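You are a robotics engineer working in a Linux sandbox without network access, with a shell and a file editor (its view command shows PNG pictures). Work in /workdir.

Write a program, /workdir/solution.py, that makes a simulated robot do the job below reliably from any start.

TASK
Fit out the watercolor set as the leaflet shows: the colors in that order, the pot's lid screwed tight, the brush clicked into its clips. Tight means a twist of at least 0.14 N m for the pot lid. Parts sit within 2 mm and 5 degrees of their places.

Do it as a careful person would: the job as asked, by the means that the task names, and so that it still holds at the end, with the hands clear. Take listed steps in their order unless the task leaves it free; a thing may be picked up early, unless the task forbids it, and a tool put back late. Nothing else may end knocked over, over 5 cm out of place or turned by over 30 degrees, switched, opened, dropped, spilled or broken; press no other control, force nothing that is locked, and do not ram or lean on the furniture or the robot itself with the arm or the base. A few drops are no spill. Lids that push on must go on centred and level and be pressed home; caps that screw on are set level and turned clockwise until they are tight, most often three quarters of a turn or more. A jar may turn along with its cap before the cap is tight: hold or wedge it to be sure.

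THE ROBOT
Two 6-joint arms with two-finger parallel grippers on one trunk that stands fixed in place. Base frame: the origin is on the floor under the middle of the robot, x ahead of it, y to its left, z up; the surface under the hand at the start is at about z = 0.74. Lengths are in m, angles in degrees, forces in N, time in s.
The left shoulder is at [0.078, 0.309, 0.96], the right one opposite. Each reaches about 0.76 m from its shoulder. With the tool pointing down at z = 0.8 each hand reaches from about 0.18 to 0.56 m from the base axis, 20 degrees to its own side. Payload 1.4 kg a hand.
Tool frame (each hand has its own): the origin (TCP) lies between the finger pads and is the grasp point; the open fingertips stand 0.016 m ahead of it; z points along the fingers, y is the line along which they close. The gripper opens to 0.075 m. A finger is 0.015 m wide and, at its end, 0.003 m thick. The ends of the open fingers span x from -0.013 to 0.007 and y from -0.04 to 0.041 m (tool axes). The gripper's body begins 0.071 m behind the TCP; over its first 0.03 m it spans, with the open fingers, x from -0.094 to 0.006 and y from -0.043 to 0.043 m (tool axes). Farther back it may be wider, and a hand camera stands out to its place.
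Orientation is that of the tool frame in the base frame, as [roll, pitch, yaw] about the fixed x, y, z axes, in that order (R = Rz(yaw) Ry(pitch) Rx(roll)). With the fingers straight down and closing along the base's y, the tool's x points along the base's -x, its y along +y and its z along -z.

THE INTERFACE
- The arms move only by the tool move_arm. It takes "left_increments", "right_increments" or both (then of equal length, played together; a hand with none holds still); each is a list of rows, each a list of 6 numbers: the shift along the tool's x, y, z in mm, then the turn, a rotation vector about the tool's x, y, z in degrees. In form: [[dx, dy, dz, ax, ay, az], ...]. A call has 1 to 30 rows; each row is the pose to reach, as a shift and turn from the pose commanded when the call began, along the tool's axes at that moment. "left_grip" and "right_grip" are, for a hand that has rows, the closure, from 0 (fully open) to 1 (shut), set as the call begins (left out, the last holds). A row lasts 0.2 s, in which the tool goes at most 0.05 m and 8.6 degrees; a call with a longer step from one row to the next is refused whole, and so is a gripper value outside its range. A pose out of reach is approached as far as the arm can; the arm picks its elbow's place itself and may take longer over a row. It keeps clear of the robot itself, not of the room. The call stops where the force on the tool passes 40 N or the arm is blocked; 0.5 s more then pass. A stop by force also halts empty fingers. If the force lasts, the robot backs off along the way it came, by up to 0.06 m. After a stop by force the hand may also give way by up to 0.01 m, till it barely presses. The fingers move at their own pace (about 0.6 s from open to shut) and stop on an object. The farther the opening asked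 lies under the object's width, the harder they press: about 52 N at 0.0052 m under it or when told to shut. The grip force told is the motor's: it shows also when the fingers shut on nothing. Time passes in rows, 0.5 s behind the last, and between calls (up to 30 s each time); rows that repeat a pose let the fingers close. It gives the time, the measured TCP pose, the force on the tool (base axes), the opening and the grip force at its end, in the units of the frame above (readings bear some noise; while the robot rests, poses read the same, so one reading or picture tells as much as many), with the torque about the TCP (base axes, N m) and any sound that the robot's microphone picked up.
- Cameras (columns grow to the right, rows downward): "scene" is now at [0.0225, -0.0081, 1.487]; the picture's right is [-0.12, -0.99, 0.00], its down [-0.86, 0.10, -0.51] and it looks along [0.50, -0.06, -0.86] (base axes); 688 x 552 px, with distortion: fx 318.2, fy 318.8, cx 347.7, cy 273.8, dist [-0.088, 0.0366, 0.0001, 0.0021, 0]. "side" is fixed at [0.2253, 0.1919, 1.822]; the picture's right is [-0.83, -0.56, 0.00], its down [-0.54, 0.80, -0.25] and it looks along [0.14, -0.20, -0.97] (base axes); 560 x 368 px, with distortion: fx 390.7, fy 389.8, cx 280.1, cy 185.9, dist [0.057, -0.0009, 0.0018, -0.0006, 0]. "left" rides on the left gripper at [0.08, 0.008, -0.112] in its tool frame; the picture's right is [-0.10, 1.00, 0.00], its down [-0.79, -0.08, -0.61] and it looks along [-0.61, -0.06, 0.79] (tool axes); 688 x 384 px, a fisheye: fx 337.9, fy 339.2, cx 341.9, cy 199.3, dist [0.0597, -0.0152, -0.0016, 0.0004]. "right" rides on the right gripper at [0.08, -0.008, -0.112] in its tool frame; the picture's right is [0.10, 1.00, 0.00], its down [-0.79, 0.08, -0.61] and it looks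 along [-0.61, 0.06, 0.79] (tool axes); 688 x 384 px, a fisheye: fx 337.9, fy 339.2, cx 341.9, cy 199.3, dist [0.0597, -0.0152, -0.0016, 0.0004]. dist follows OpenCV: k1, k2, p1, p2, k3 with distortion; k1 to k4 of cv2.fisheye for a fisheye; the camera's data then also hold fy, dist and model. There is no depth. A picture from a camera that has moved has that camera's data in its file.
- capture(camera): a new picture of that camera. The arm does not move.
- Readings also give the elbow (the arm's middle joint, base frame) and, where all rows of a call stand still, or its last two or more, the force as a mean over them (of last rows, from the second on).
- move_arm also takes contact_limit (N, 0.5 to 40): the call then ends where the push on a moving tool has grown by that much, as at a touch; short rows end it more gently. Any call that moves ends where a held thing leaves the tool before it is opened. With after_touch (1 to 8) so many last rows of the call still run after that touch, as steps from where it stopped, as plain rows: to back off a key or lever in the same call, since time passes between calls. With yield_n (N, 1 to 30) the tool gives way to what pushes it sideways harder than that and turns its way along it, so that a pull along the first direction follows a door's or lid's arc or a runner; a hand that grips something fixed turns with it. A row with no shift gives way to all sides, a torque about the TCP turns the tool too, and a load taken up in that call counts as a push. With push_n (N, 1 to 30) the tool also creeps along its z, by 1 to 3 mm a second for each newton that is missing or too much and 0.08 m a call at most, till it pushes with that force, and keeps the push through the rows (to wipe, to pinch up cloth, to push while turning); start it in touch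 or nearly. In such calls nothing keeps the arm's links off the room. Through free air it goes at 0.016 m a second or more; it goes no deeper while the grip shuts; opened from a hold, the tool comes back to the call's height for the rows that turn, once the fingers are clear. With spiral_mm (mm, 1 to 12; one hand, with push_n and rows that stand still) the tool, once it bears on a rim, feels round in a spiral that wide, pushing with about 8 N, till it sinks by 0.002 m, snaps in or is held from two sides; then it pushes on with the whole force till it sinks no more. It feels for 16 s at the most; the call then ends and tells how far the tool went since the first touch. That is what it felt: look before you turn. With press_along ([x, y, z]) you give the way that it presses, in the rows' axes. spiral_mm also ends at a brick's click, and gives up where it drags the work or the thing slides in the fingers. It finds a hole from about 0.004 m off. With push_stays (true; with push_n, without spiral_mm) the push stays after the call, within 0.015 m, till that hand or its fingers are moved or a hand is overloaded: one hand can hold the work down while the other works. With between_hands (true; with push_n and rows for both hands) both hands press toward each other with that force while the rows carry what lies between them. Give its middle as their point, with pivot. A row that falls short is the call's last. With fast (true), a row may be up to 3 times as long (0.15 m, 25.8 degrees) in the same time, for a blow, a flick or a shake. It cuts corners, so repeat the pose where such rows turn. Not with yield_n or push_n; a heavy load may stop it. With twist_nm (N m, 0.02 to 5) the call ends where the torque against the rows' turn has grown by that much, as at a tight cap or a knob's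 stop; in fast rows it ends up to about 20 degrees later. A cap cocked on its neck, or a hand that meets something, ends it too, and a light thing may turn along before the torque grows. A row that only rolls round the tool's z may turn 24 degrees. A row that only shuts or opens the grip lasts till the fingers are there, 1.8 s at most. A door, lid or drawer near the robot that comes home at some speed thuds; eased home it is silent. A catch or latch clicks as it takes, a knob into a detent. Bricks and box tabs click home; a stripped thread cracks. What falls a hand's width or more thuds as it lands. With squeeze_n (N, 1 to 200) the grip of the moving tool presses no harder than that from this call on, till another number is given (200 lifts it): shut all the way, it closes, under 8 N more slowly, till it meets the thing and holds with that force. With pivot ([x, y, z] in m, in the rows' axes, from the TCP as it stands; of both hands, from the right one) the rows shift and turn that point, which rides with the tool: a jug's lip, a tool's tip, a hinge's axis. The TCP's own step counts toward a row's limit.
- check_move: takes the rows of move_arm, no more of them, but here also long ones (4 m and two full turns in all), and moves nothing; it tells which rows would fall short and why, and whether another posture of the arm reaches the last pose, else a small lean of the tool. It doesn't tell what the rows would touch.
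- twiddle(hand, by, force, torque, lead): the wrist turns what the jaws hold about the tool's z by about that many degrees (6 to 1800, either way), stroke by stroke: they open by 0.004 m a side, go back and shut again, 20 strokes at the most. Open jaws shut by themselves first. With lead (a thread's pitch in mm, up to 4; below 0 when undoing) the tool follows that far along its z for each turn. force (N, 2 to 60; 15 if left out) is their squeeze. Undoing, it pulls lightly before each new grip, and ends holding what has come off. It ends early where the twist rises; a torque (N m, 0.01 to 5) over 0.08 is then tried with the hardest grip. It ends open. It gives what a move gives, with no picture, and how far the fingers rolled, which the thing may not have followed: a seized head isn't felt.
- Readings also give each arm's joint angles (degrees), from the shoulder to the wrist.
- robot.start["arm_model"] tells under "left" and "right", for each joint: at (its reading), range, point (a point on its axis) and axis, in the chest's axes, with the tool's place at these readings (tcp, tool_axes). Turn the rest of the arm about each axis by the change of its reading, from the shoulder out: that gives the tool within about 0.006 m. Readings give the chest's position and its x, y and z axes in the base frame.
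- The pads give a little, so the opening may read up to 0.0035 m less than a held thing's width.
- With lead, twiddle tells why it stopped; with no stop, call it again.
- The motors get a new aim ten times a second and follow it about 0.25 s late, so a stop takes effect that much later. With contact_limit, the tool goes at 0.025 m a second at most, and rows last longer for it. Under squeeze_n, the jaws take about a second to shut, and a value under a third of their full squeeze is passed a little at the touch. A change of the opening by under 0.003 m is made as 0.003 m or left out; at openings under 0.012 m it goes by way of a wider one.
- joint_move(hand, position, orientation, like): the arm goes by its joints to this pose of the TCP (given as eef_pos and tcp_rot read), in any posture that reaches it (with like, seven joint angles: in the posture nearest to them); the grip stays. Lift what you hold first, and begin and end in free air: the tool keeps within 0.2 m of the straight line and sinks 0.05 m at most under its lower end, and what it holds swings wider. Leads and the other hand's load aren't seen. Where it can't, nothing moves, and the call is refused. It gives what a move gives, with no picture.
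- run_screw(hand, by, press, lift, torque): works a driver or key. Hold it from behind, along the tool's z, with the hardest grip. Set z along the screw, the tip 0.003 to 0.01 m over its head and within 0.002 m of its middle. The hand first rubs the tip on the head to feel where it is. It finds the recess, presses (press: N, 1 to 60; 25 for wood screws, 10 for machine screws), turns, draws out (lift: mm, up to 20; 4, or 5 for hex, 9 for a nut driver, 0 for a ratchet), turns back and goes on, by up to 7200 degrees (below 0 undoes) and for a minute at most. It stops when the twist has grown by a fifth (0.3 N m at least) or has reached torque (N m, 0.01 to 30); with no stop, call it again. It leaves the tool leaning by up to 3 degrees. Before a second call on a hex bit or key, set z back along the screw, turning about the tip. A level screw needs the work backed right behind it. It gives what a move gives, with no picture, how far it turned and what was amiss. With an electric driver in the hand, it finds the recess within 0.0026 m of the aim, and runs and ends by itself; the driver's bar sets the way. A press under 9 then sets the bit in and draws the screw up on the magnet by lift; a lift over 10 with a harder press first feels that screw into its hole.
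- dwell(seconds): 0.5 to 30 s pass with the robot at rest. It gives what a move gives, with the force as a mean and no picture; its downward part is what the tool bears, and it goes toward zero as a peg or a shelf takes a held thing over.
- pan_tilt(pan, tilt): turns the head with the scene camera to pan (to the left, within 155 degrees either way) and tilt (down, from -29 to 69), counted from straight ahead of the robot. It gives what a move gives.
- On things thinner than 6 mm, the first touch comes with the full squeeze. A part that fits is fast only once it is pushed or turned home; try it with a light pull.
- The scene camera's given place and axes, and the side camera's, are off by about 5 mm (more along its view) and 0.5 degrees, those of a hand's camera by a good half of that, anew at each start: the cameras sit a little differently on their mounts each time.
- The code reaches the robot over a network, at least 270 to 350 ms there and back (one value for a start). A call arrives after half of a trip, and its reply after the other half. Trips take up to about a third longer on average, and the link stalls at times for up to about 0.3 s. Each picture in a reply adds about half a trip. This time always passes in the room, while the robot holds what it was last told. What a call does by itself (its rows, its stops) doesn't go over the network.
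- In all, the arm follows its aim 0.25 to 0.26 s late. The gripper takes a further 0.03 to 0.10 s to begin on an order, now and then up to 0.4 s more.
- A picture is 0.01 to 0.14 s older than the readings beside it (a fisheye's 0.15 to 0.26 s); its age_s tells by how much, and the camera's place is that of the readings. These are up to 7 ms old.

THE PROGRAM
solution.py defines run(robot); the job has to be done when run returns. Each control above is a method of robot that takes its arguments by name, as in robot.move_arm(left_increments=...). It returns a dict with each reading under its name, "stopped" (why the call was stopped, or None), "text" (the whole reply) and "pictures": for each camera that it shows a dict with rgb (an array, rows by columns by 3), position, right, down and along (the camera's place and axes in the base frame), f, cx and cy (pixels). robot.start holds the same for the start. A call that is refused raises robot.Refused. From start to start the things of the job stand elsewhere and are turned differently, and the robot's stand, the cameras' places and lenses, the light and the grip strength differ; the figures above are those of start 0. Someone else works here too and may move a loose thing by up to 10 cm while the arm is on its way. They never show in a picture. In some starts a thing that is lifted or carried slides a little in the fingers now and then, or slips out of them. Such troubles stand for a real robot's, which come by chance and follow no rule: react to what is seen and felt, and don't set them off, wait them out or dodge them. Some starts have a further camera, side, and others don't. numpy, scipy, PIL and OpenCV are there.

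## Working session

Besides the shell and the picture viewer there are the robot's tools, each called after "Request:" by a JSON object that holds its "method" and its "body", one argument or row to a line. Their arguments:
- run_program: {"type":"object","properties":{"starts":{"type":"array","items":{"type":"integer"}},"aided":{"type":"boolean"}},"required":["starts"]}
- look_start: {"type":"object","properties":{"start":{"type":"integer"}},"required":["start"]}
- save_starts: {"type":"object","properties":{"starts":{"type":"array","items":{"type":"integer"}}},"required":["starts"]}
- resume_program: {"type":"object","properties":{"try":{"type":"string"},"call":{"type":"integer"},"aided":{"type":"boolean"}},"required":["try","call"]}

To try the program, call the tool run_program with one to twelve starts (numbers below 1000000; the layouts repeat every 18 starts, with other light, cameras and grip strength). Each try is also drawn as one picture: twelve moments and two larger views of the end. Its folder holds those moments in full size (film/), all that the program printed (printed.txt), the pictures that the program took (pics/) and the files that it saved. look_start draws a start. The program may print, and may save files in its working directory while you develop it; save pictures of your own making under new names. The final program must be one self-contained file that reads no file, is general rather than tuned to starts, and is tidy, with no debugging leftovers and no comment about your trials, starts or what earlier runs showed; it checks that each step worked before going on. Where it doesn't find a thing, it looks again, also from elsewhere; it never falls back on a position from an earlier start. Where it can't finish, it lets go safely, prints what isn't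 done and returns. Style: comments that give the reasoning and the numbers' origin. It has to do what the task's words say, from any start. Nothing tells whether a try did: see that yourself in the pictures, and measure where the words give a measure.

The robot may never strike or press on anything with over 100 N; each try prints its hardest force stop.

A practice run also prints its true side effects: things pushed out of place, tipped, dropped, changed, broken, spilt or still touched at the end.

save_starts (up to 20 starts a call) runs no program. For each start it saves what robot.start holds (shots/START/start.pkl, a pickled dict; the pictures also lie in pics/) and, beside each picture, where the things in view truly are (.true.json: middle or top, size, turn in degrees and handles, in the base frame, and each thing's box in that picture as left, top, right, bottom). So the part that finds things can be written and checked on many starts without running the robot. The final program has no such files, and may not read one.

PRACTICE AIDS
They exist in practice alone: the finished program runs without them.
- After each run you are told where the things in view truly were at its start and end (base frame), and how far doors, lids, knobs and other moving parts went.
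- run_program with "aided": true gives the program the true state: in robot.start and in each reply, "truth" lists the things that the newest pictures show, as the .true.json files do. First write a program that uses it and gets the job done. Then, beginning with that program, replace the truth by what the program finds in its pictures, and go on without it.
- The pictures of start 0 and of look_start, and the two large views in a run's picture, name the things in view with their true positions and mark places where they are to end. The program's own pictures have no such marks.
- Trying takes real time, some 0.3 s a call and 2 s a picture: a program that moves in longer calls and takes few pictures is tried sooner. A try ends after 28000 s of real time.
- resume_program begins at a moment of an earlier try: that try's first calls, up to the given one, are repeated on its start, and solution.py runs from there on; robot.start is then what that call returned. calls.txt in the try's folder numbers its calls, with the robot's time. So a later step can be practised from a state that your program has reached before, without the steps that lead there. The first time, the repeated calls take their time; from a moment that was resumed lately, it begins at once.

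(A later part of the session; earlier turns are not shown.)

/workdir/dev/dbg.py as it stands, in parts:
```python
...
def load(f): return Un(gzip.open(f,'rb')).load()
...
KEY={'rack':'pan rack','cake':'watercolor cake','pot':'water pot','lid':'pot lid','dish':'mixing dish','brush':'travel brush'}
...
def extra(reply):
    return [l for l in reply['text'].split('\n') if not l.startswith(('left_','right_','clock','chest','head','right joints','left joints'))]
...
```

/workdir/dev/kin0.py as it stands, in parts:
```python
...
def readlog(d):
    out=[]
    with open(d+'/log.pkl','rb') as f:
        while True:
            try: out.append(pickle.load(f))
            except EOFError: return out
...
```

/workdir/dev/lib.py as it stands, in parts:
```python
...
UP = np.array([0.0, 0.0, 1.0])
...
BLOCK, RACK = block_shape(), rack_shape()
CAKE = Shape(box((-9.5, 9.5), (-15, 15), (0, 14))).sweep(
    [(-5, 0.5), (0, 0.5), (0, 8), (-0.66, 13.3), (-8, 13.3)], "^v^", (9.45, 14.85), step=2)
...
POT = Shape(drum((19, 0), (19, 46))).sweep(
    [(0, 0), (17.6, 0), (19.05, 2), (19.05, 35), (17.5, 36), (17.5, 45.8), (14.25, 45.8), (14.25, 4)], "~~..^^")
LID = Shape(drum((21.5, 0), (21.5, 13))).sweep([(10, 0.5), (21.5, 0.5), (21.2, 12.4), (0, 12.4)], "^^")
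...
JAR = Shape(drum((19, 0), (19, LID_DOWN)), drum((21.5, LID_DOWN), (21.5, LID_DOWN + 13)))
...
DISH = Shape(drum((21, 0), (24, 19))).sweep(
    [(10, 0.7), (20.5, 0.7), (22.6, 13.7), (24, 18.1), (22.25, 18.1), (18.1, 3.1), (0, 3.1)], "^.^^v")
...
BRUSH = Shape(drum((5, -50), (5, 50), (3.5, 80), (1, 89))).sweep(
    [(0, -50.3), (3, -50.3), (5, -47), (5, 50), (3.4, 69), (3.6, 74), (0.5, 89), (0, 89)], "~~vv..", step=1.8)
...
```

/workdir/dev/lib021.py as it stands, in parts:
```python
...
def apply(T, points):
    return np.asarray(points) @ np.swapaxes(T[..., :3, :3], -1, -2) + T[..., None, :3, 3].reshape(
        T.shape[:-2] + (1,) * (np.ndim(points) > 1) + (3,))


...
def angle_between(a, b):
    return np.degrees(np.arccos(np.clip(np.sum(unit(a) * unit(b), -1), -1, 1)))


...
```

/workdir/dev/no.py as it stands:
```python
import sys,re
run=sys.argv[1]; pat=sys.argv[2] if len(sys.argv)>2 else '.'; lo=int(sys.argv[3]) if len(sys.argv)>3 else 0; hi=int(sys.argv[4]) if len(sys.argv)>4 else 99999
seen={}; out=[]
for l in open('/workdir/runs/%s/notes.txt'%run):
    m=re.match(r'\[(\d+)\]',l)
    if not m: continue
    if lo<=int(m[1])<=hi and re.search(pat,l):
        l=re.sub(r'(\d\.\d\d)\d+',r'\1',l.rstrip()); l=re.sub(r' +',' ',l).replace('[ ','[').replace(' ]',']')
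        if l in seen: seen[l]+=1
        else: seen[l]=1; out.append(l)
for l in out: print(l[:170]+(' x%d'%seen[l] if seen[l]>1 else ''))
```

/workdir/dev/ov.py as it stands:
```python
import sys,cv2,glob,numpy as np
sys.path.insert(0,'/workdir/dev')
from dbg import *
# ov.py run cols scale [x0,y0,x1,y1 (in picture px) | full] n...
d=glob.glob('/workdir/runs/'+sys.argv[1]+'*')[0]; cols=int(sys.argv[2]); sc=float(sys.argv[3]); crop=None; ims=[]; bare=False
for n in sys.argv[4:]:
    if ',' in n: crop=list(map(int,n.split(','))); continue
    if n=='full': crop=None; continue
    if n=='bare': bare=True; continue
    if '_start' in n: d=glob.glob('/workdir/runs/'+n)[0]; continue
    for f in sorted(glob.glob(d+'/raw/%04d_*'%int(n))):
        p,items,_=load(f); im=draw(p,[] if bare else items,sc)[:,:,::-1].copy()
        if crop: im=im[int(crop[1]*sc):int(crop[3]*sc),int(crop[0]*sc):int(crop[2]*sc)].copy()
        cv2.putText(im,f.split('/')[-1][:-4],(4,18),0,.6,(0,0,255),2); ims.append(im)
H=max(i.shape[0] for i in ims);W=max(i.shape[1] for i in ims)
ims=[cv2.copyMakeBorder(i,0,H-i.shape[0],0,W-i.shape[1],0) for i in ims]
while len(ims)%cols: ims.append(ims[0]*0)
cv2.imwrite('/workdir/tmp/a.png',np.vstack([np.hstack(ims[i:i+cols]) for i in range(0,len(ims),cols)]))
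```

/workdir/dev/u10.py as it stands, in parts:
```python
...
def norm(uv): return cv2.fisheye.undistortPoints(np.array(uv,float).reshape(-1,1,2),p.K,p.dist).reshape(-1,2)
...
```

View /workdir/tmp/a.png

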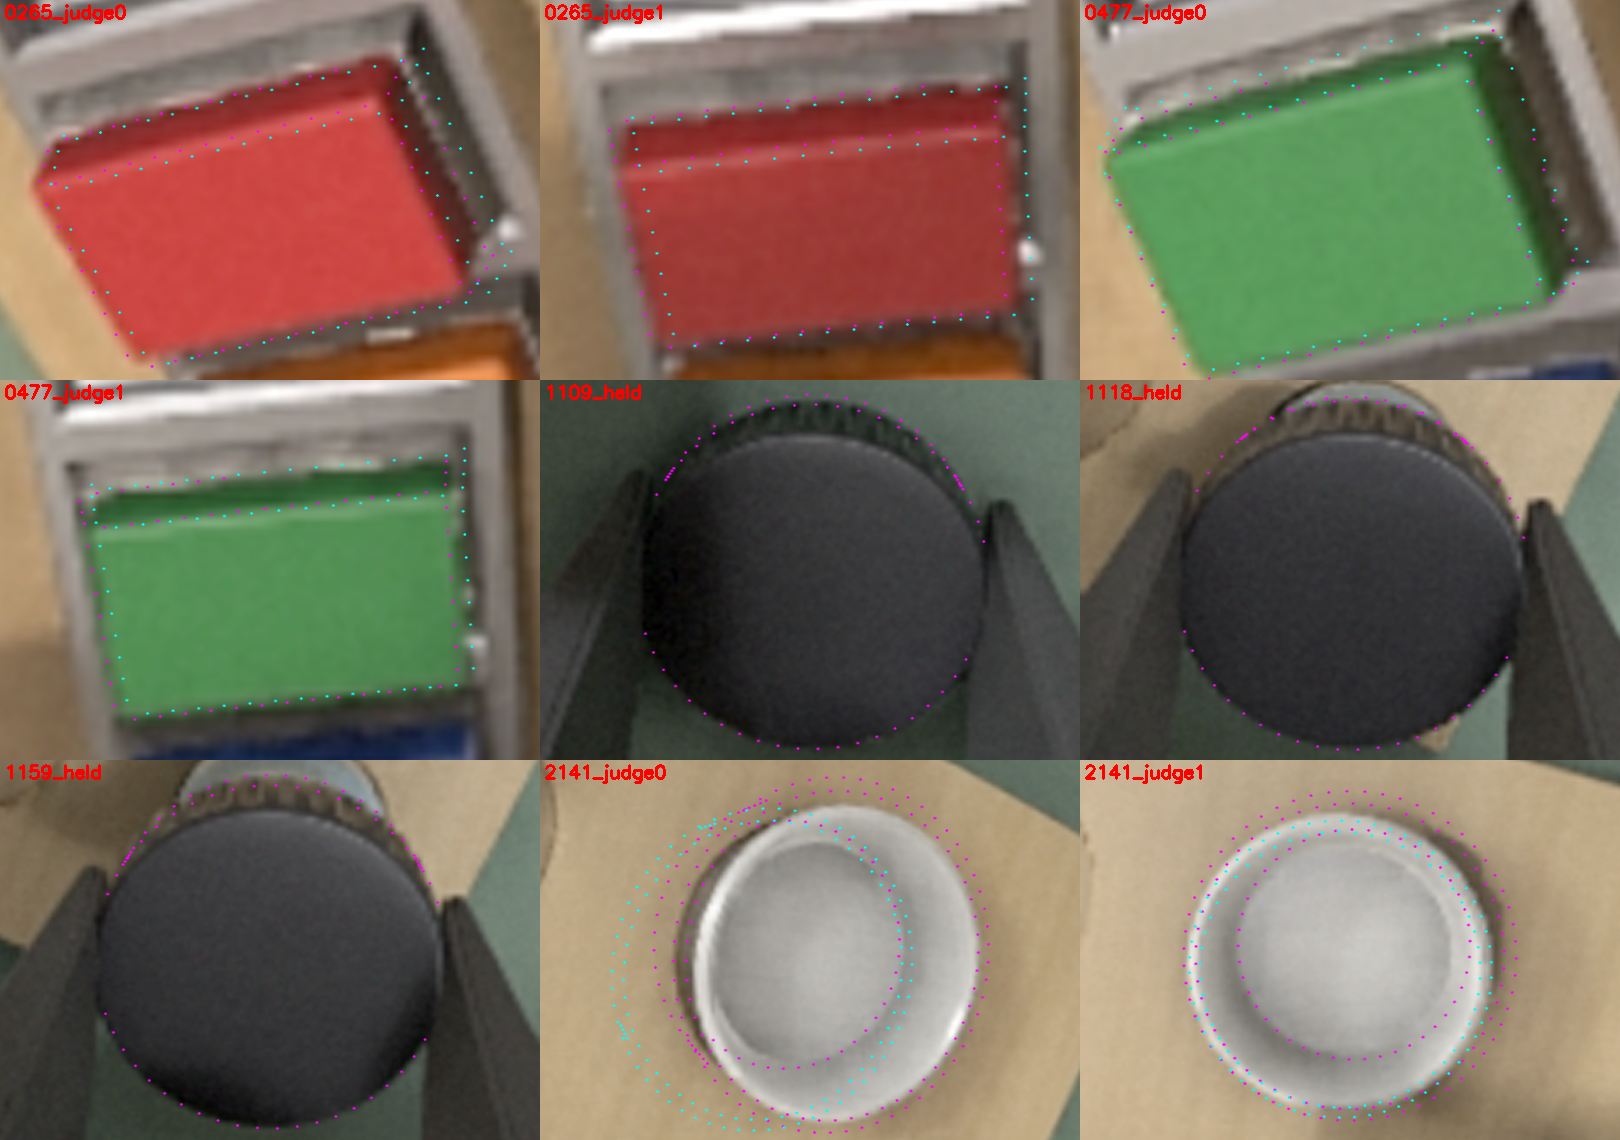

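```bash
cd /workdir/dev; cat > xa.py <<'E'
from dbg import *
import glob,sys,re
for run in ('021_start3','021_start5','021_start11'):
    rows=[(int(m[1]),float(m[2]),int(m[3]),np.array(m[4].split(),float)) for m in re.finditer(r'\[(\d+)\] sight ([\d.]+)/(\d+) \[(.*?)\]',open('../runs/%s/notes.txt'%run).read())]
    o=np.array([r[3] for r in rows]); print(run,len(rows),'std',o.std(0),'support pct',np.percentile([r[1] for r in rows],[2,10,50])*100)
    for r in rows:
        if r[1]<.68 or np.abs(r[3][:3]).max()>3.2 or np.abs(r[3][3:]).max()>1.7: print('  ',r)
    for f in sorted(glob.glob('../runs/%s/raw/*held*'%run)):
        p,items,tr=load(f); sh,T=items[0][:2]; name={id(CAKE):'cake',id(LID):'lid',id(POT):'pot',id(DISH):'dish',id(RACK):'rack',id(BRUSH):'brush',id(JAR):'lid'}[id(sh)]
        c=apply(T,sh.solids[-1].corners.mean(0)); t=[t for t in tr or [] if KEY[name]==t['name']]
        if not t or name=='brush': continue
        t=min(t,key=lambda t:np.linalg.norm(t['centre']-c)); tilt=angle_between(T[:3,2],UP)
        if np.linalg.norm(t['centre']-c)<.035: globals().setdefault('D',[]).append((name+('J' if sh is JAR else ''),run,int(f.split('/')[-1][:4]),tilt,t['tilt'],(c[2]-t['centre'][2])*1e3))
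for k in ('rack','cake','pot','lid','lidJ','dish'):
    d=[x for x in D if x[0]==k]; e=np.array([x[3]-x[4] for x in d]); z=np.array([x[5] for x in d]); print(k,len(d),'tilt err',np.percentile(e,[5,25,50,75,95]),'z err',np.percentile(z,[5,25,50,75,95]))
print([(x[2],round(float(x[3])),x[4]) for x in D if x[0]=='lid' and x[1]=='021_start3'])
E
python xa.py
```

```text
021_start3 51 std [3.3 5.4 2.1 1.3 0.6 0.3] support pct [60. 71. 83.]
   (781, 0.46, 209, array([-17.7,  26.1, -11.2,   4.2,   3.8,  -1.1]))
   (828, 0.6, 118, array([ 11.2, -22.7,  -2. ,  -6.7,  -0. ,   0.6]))
   (834, 0.77, 143, array([ 8.3, -2.4,  0.1,  0.6, -0.1, -0. ]))
   (2141, 0.83, 221, array([-4. , 11.7, -8.3,  2.3,  0.6, -0.1]))
   (2185, 0.67, 232, array([  3. , -11.3,  -2.6,  -1.6,   0.6,   0.2]))
   (2220, 0.63, 156, array([ 0.5, -2.2, -5. ,  1.9,  0.9,  0.9]))
021_start5 27 std [0.6 0.7 0.5 0.5 0.3 0.2] support pct [70.6 75.6 87. ]
021_start11 29 std [1.3 6.9 2.3 2.  1.2 0.8] support pct [46.2 51.4 77. ]
   (87, 0.52, 233, array([ 3.9, 17.6, -8.9,  5. , -5.4,  0.6]))
   (93, 0.71, 183, array([-3.3, 11.9,  0. , -1.1, -0.3, -0.1]))
   (333, 0.44, 120, array([-0.2,  9.3, -4.3, 10.3,  3.3, -3.5]))
   (338, 0.49, 129, array([-1.3,  1.6, -4.3,  0.6,  0.4,  2.7]))
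   (343, 0.48, 148, array([-1.7, -1.8, -8. ,  0.3,  0. ,  0.2]))
   (707, 0.72, 363, array([  1.5, -13. ,  -0. ,   0.5,   0.2,   0.7]))
   (934, 0.81, 258, array([ -0.4, -26. ,  -0.5,   0.4,   0.7,  -0. ]))
rack 19 tilt err [-0.3  0.1  0.3  0.7  2. ] z err [-1.9 -1.2  0.3  0.5  0.7]
cake 152 tilt err [-3.4 -0.4  0.6  2.2  9.4] z err [-4.6 -0.7  0.   0.6  1.7]
pot 9 tilt err [-1.1  0.1  0.6  1.5  3.9] z err [-1.1 -0.3  0.   0.8  1.9]
lid 44 tilt err [-13.5  -0.6   0.4   0.8   1.5] z err [-1.4 -0.5  0.1  0.9  1.9]
lidJ 136 tilt err [-0.4  0.2  0.4  1.2  3. ] z err [-2.4 -1.6 -0.9 -0.3  0.1]
dish 28 tilt err [-0.9 -0.1  0.3  0.7  0.8] z err [-0.5  0.5  1.1  2.2  2.9]
[(1109, 12, 0), (1113, 2, 12), (1118, 2, 14), (1126, 1, 15), (1134, 0, 16), (1142, 0, 17), (1155, 6, 0), (1159, 5, 6)]
```

```bash
cd /workdir/dev; cat > xb.py <<'E'
from dbg import *
from kin0 import readlog
import sys
L=readlog('../runs/'+sys.argv[1]); by={r.get('n'):(nm,kw,r) for nm,kw,r in L}
for n in map(int,sys.argv[2:]):
    nm,kw,r=by[n]
    if nm=='capture':
        c=r['pictures'][kw['camera']]; print(n,nm,kw,'age',c.get('age_s'),np.array(c['position'])*1e3,np.array(c['along'])*100)
    else:
        s='left' if 'left_increments' in kw or kw.get('hand')=='left' else 'right'; inc=np.array(kw.get(s+'_increments',[[0]*6]))
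        print(n,nm,s,len(inc),'last',inc[-1],'prev',inc[max(-3,-len(inc))],{k:v for k,v in kw.items() if 'incr' not in k},'clock',r['clock'],np.array(r[s+'_eef_pos'])*1e3,r[s+'_joint angles'],r[s+'_force'],r['stopped'],extra(r)[:3])
E
python xb.py 021_start3 2136 2137 2138 2139 2140 2141 778 779 780 781 826 827 828 | cut -c1-330; python no.py 021_start3 sight 775 840; python ov.py 021_start3 2 1.2 781 828
```

```text
2136 move_arm right 1 last [-0.  0. -0.  0.  0. -0.] prev [-0.  0. -0.  0.  0. -0.] {'right_grip': 0.2533333333333333} clock 4201.2 [466.6  18.3 775.2] [30.2, 67.3, 0.0, 49.3, 63.8, 80.5, 94.7] [0.3, -0.6, 0.5] None []
2137 move_arm right 10 last [  7.4   1.1 -43.6  -1.1   0.1  -0.2] prev [  6.8   1.4 -39.9  -1.1   0.1  -0.2] {} clock 4204.1 [465.4  16.8 807.3] [30.1, 64.9, 0.0, 46.7, 69.2, 80.5, 94.6] [-0.5, -0.2, -2.1] None []
2138 move_arm right 7 last [-46.4 -89.9  -3.7   0.1  -0.   -0.4] prev [-44.4 -90.4   2.2   1.5   0.1   0.1] {} clock 4206.4 [406.5 -59.2 812.9] [25.1, 41.9, 0.0, 88.5, 51.0, 80.5, 89.4] [3.8, 1.6, -0.7] None []
2139 capture {'camera': 'right'} age 0.262 [376.1  -7.1 935.8] [ 24.2 -40.7 -88.1]
2140 move_arm right 7 last [22.7 96.   6.1  1.8 -0.7  0.7] prev [20.2 93.3  2.   1.1 -0.1  0.3] {} clock 4209.3 [487.8   1.3 823.7] [27.5, 69.3, 0.0, 34.2, 77.1, 80.8, 91.8] [-3.0, -1.4, 0.5] None []
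2141 capture {'camera': 'right'} age 0.254 [456.3  53.6 947.3] [ 25.2 -40.6 -87.8]
778 move_arm right 6 last [-42.9  72.1  -0.1   0.4   0.1  -0. ] prev [-38.4  73.1   8.7  -1.    0.8  -0.1] {} clock 1487.5 [411.3 -51.4 824.3] [40.4, 47.9, 0.0, 72.6, 61.9, 89.6, -65.2] [1.5, 1.6, -0.7] None []
779 capture {'camera': 'right'} age 0.254 [ 445.  -124.2  935.8] [-25.1  55.3 -79.5]
780 move_arm right 6 last [ 28.4 -75.2   5.4  -1.9   0.5  -0.3] prev [ 23.1 -71.6   0.1  -1.2   0.4  -0.1] {} clock 1490.1 [484.5 -55.6 821.9] [34.7, 71.8, 0.0, 28.0, 85.0, 89.6, -70.8] [-4.9, -2.1, 0.0] None []
781 capture {'camera': 'right'} age 0.256 [ 523.8 -125.   935.6] [-26.6  54.5 -79.5]
826 move_arm right 5 last [ -3.4   1.5 -23.3  -0.4  -1.1  -0. ] prev [ -3.7   1.6 -19.5  -0.4  -1.1  -0. ] {} clock 1574.6 [332.9 -83.1 781.6] [35.7, 40.7, 0.0, 97.0, 45.2, 89.6, 20.7] [0.5, -0.3, -1.8] None []
827 move_arm right 19 last [-117.1  -18.7  -11.7  -16.5    3.2   90. ] prev [-118.   -17.1  -23.4  -16.6    2.6   89.5] {} clock 1579.3 [456.3 -69.8 803. ] [20.8, 42.1, 0.0, 92.0, 37.9, 79.0, 96.9] [-0.6, -0.1, 1.8] None []
828 capture {'camera': 'right'} age 0.257 [421.6 -21.7 926.4] [ 26.5 -38.1 -88.6]
[779] sight 0.80/181 [1.4 0.2 -0.1 -0.7 -0.2 -0.4]
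[781] sight 0.46/209 [-17.7 26.1 -11.2 4.2 3.8 -1.1]
[828] sight 0.60/118 [11.2 -22.7 -2. -6.7 -0. 0.6]
[834] sight 0.77/143 [8.3 -2.4 0.1 0.6 -0.1 -0.]
[839] sight 0.81/119 [-1.4 0.5 -0.1 -0.2 -0.1 0.1]
```

View /workdir/tmp/a.png

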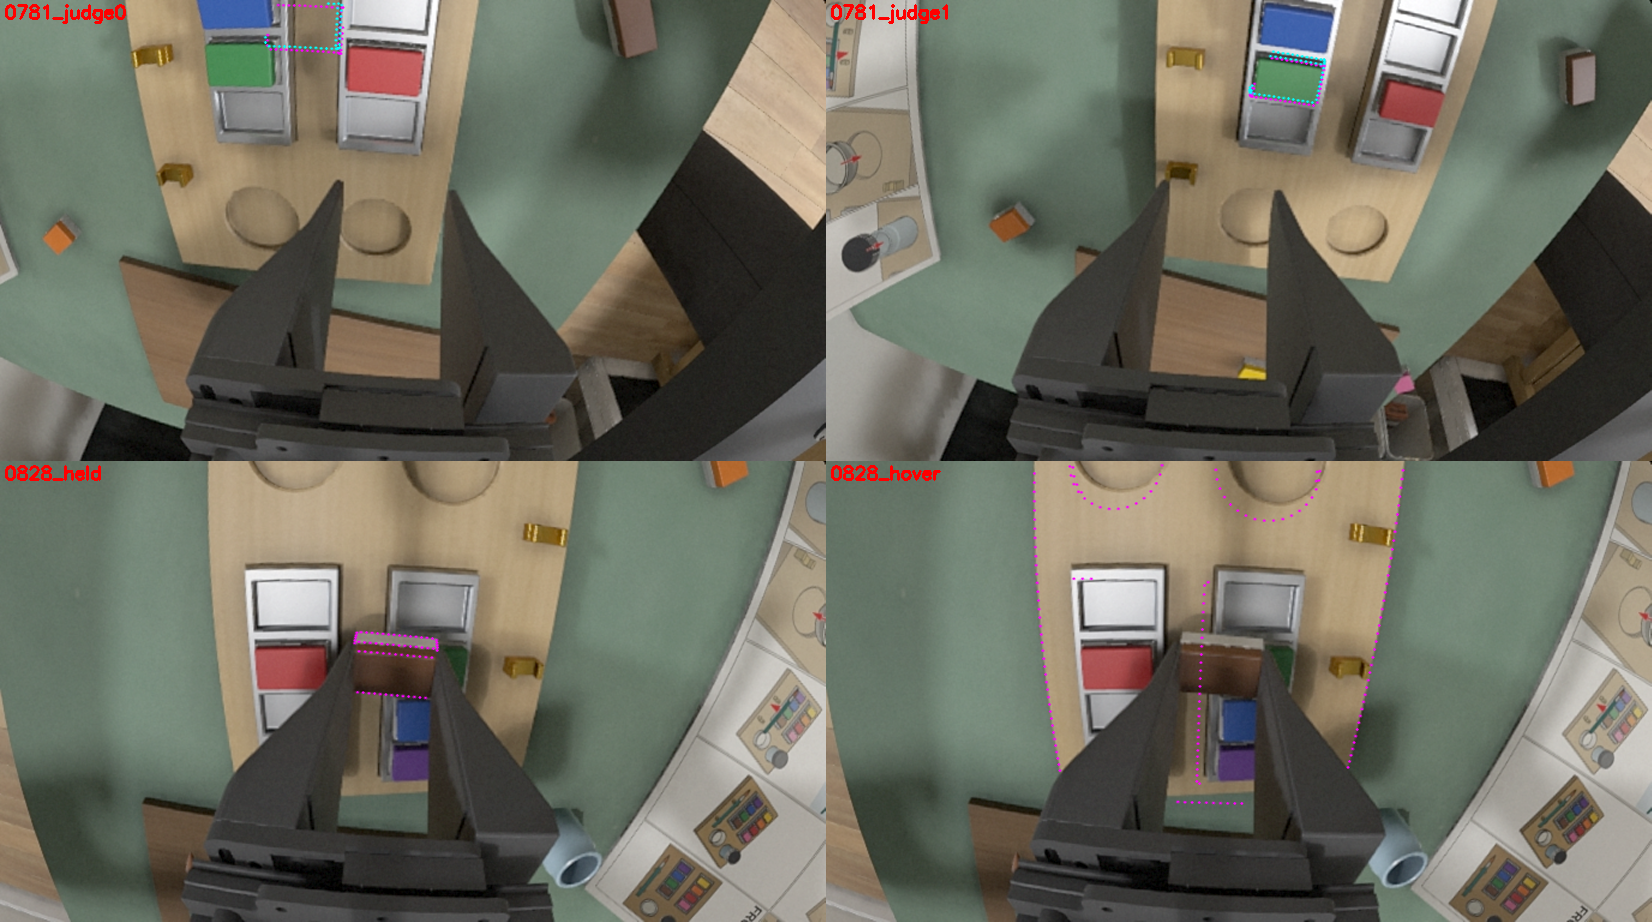

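```bash
cd /workdir && wc -l src/*.py && ls runs | tail -8 && cat dev/full.py && cat dev/dbg.py && cat build.py
```

```text
   248 src/p1_base.py
   253 src/p2_shape.py
    81 src/p3_models.py
    51 src/p3b_grasps.py
    67 src/p4_find.py
   258 src/p4b_parts.py
    73 src/p5_kin.py
   216 src/p6_arm.py
   115 src/p7_terrain.py
   122 src/p7b_plan.py
   224 src/p8_bench.py
   160 src/p9_hands.py
   245 src/pA_fit.py
   108 src/pB_job.py
  2221 total
020_start17
020_start3
020_start5
020_start8
021_start11
021_start3
021_start5
021_start8
import sys; sys.path.insert(0,'/workdir/dev')
from dbg import *
def run(robot):
    guarded(lambda: lib.run(wrap(robot)))
"""development harness: logging, overlays, checkpoints"""
import lib, pickle, cv2, numpy as np, time, os, gzip, traceback
from lib import *
from kin0 import Log
np.set_printoptions(precision=1,suppress=True,linewidth=220)
F=[None]; R=[None]; T0=time.time()
def note(*w):
    if F[0] is None: F[0]=open('notes.txt','a')
    print('[%d]'%(R[0].n if R[0] else 0),*w,file=F[0],flush=True)
NAMES={id(getattr(lib,n)):n for n in('BLOCK','RACK','CAKE','POT','LID','DISH','BRUSH','JAR')}
for n in ('BLOCK','RACK','CAKE','POT','LID','DISH','BRUSH','JAR'):
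    lib.__dict__.update({'_S%s%d'%(n,k):s for k,s in enumerate(getattr(lib,n).solids)}); NAMES.update({id(s):'_S%s%d'%(n,k) for k,s in enumerate(getattr(lib,n).solids)})
for k,v in FINGER_SOLIDS.items():
    for i,s in enumerate(v): lib.__dict__['_F%d%d'%(k,i)]=s; NAMES[id(s)]='_F%d%d'%(k,i)
def _get(p): 
    d={k:v for k,v in p.__dict__.items() if k not in('smooth','grain','open_view')}; return d
def _set(p,d): p.__dict__.update(d); p.smooth=cv2.GaussianBlur(p.rgb.astype(np.float32),(0,0),.6)
Picture.__getstate__=_get; Picture.__setstate__=_set
Picture.__copy__=lambda p:(lambda q:(q.__dict__.update(p.__dict__),q)[1])(Picture.__new__(Picture))
Terrain.__getstate__=lambda t:dict(heights=t.heights,grown={})
class P(pickle.Pickler):
    def persistent_id(s,o):
        if isinstance(o,(Log,Replay)): return 'robot'
        return NAMES.get(id(o))
class Un(pickle.Unpickler):
    def persistent_load(s,k): return R[0] if k=='robot' else getattr(lib,k)
def dump(o,f):
    with gzip.open(f,'wb',1) as h: P(h).dump(o)
def load(f): return Un(gzip.open(f,'rb')).load()
def draw(p,items,k=2):
    im=cv2.resize(p.rgb,None,fx=k,fy=k,interpolation=cv2.INTER_CUBIC); im=np.clip(255*(im/255.)**.75,0,255).astype(np.uint8)
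    for it,col in zip(items,((255,0,255),(0,255,255),(255,255,0),(255,0,0))):
        pts=find_edges(it[0],it[1],p,2,it[2] if len(it)>2 else ())[0]
        for u in p.project(apply(it[1],pts)) if len(pts) else []:
            cv2.circle(im,tuple(np.round(((u+.5)*k-.5)*16).astype(int).tolist()),12,col,-1,cv2.LINE_AA,4)
    return im
def show(tag,p,*items):
    os.makedirs('raw',exist_ok=True); dump((p,items,R[0].last.get('truth')),'raw/%04d_%s.pkl'%(R[0].n,tag))
def wrap(robot):
    R[0]=Log(robot); return R[0]
def mark(job,name):
    dump((R[0].n,job),'ck_%04d.pkl'%R[0].n); note('MARK',name,'real %.0f'%(time.time()-T0),'clock',R[0].__dict__.get('clock'))
def restore(path):
    n,job=load(path)
    if R[0]: R[0].n=n
    new=Job.__new__(Job); fresh={p.name:p for p in [make_rack(),make_pot(),make_lid(),make_jar(),make_dish(),make_brush()]+[make_cake(*c) for c in {**WARM,**COOL}.items()]}
    for old in set(job.parts+[job.pot,job.lid,job.jar]):
        for k,v in fresh[old.name].__dict__.items():
            if k not in('T','seat','last_seen') and not k.startswith('state_') or k not in old.__dict__: setattr(old,k,v)
    return job
KEY={'rack':'pan rack','cake':'watercolor cake','pot':'water pot','lid':'pot lid','dish':'mixing dish','brush':'travel brush'}
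def truth(job,part,seat):
    """nearest true thing of that kind, in the true block frame"""
    tr=R[0].last.get('truth')
    if not tr: return
    b=[t for t in tr if 'block' in t['name']]
    if not b: return
    b=b[0]; B=shift(*b['centre'][:2],.74)@rz(b['yaw']); want=apply(seat,part.middle if part.shape is not JAR else (0,0,.023))
    if part.shape is BRUSH: want=np.array([-.010,-.064,.028])
    c=[(apply(inv(B),np.array(t['centre']))-want,t) for t in tr if KEY[part.name.split()[-1]]==t['name']]
    if c:
        d,t=min(c,key=lambda e:np.linalg.norm(e[0])); note('TRUE',part.name,d*1e3,'tilt',t['tilt'],'yaw',round((t['yaw']-b['yaw']+90)%180-90,1),t['foot_top_z'])
lib.note=note; lib.show=show; lib.truth=truth; lib.mark=mark
def tr(*names):
    for t in R[0].last.get('truth') or []:
        if any(n in t['name'] for n in names) and 'board' not in t['name']: note('   T',t['name'],t['centre'],'yaw',t['yaw'],'tilt',t['tilt'],t['foot_top_z'],{k:v for k,v in t.items() if k not in('name','centre','yaw','tilt','foot_top_z','box','size')} or '')
def extra(reply):
    return [l for l in reply['text'].split('\n') if not l.startswith(('left_','right_','clock','chest','head','right joints','left joints'))]
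def guarded(f):
    try: f()
    except Exception: note('CRASH',traceback.format_exc())
    note('END real %.0f'%(time.time()-T0))
class Done(BaseException): pass
class Replay:
    """plays a run's log back, for offline debugging"""
    class Refused(Exception): pass
    def __init__(s,run):
        import kin0
        from PIL import Image
        s.d='/workdir/runs/'+run; s.L=kin0.readlog(s.d); s.start=s.L[0][2]; s.files={n:c['file'] for n,_,c,_,_ in kin0.shots(s.d)}; s.i=0; s.n=0; s.last={}
        s.first=s.L[1][2]['n']-1
    def __getattr__(s,name):
        def f(**kw):
            from PIL import Image
            s.i+=1
            if s.i>=len(s.L): raise Done()
            nm,_,r=s.L[s.i]; s.n=r['n']
            if nm!=name: print('replay parts at',s.n,nm,name); raise Done()
            if name=='capture': r['pictures'][kw['camera']]['rgb']=np.array(Image.open(s.files[r['n']]))
            s.last=r
            return r
        return f
def replay(run):
    import sys
    F[0]=sys.stdout; R[0]=Replay(run); lib.show=lambda *a:None; lib.mark=lambda *a:None
    return R[0]
def resume(run,n):
    """the job at the last checkpoint before call n, with the log set to play on from there"""
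    import glob
    rp=replay(run); f=[f for f in sorted(glob.glob(rp.d+'/ck_*')) if int(f[-8:-4])<=n][-1]
    job=restore(f); rp.i=rp.n-rp.first; return job
import glob,sys
parts=sorted(glob.glob('/workdir/src/p*.py'))
s='\n\n\n'.join(open(p).read().strip('\n') for p in parts)+'\n'
open('/workdir/dev/lib.py','w').write(s)
if len(sys.argv)>1: open('/workdir/solution.py','w').write(s)
print(len(s.splitlines()),'lines')
```

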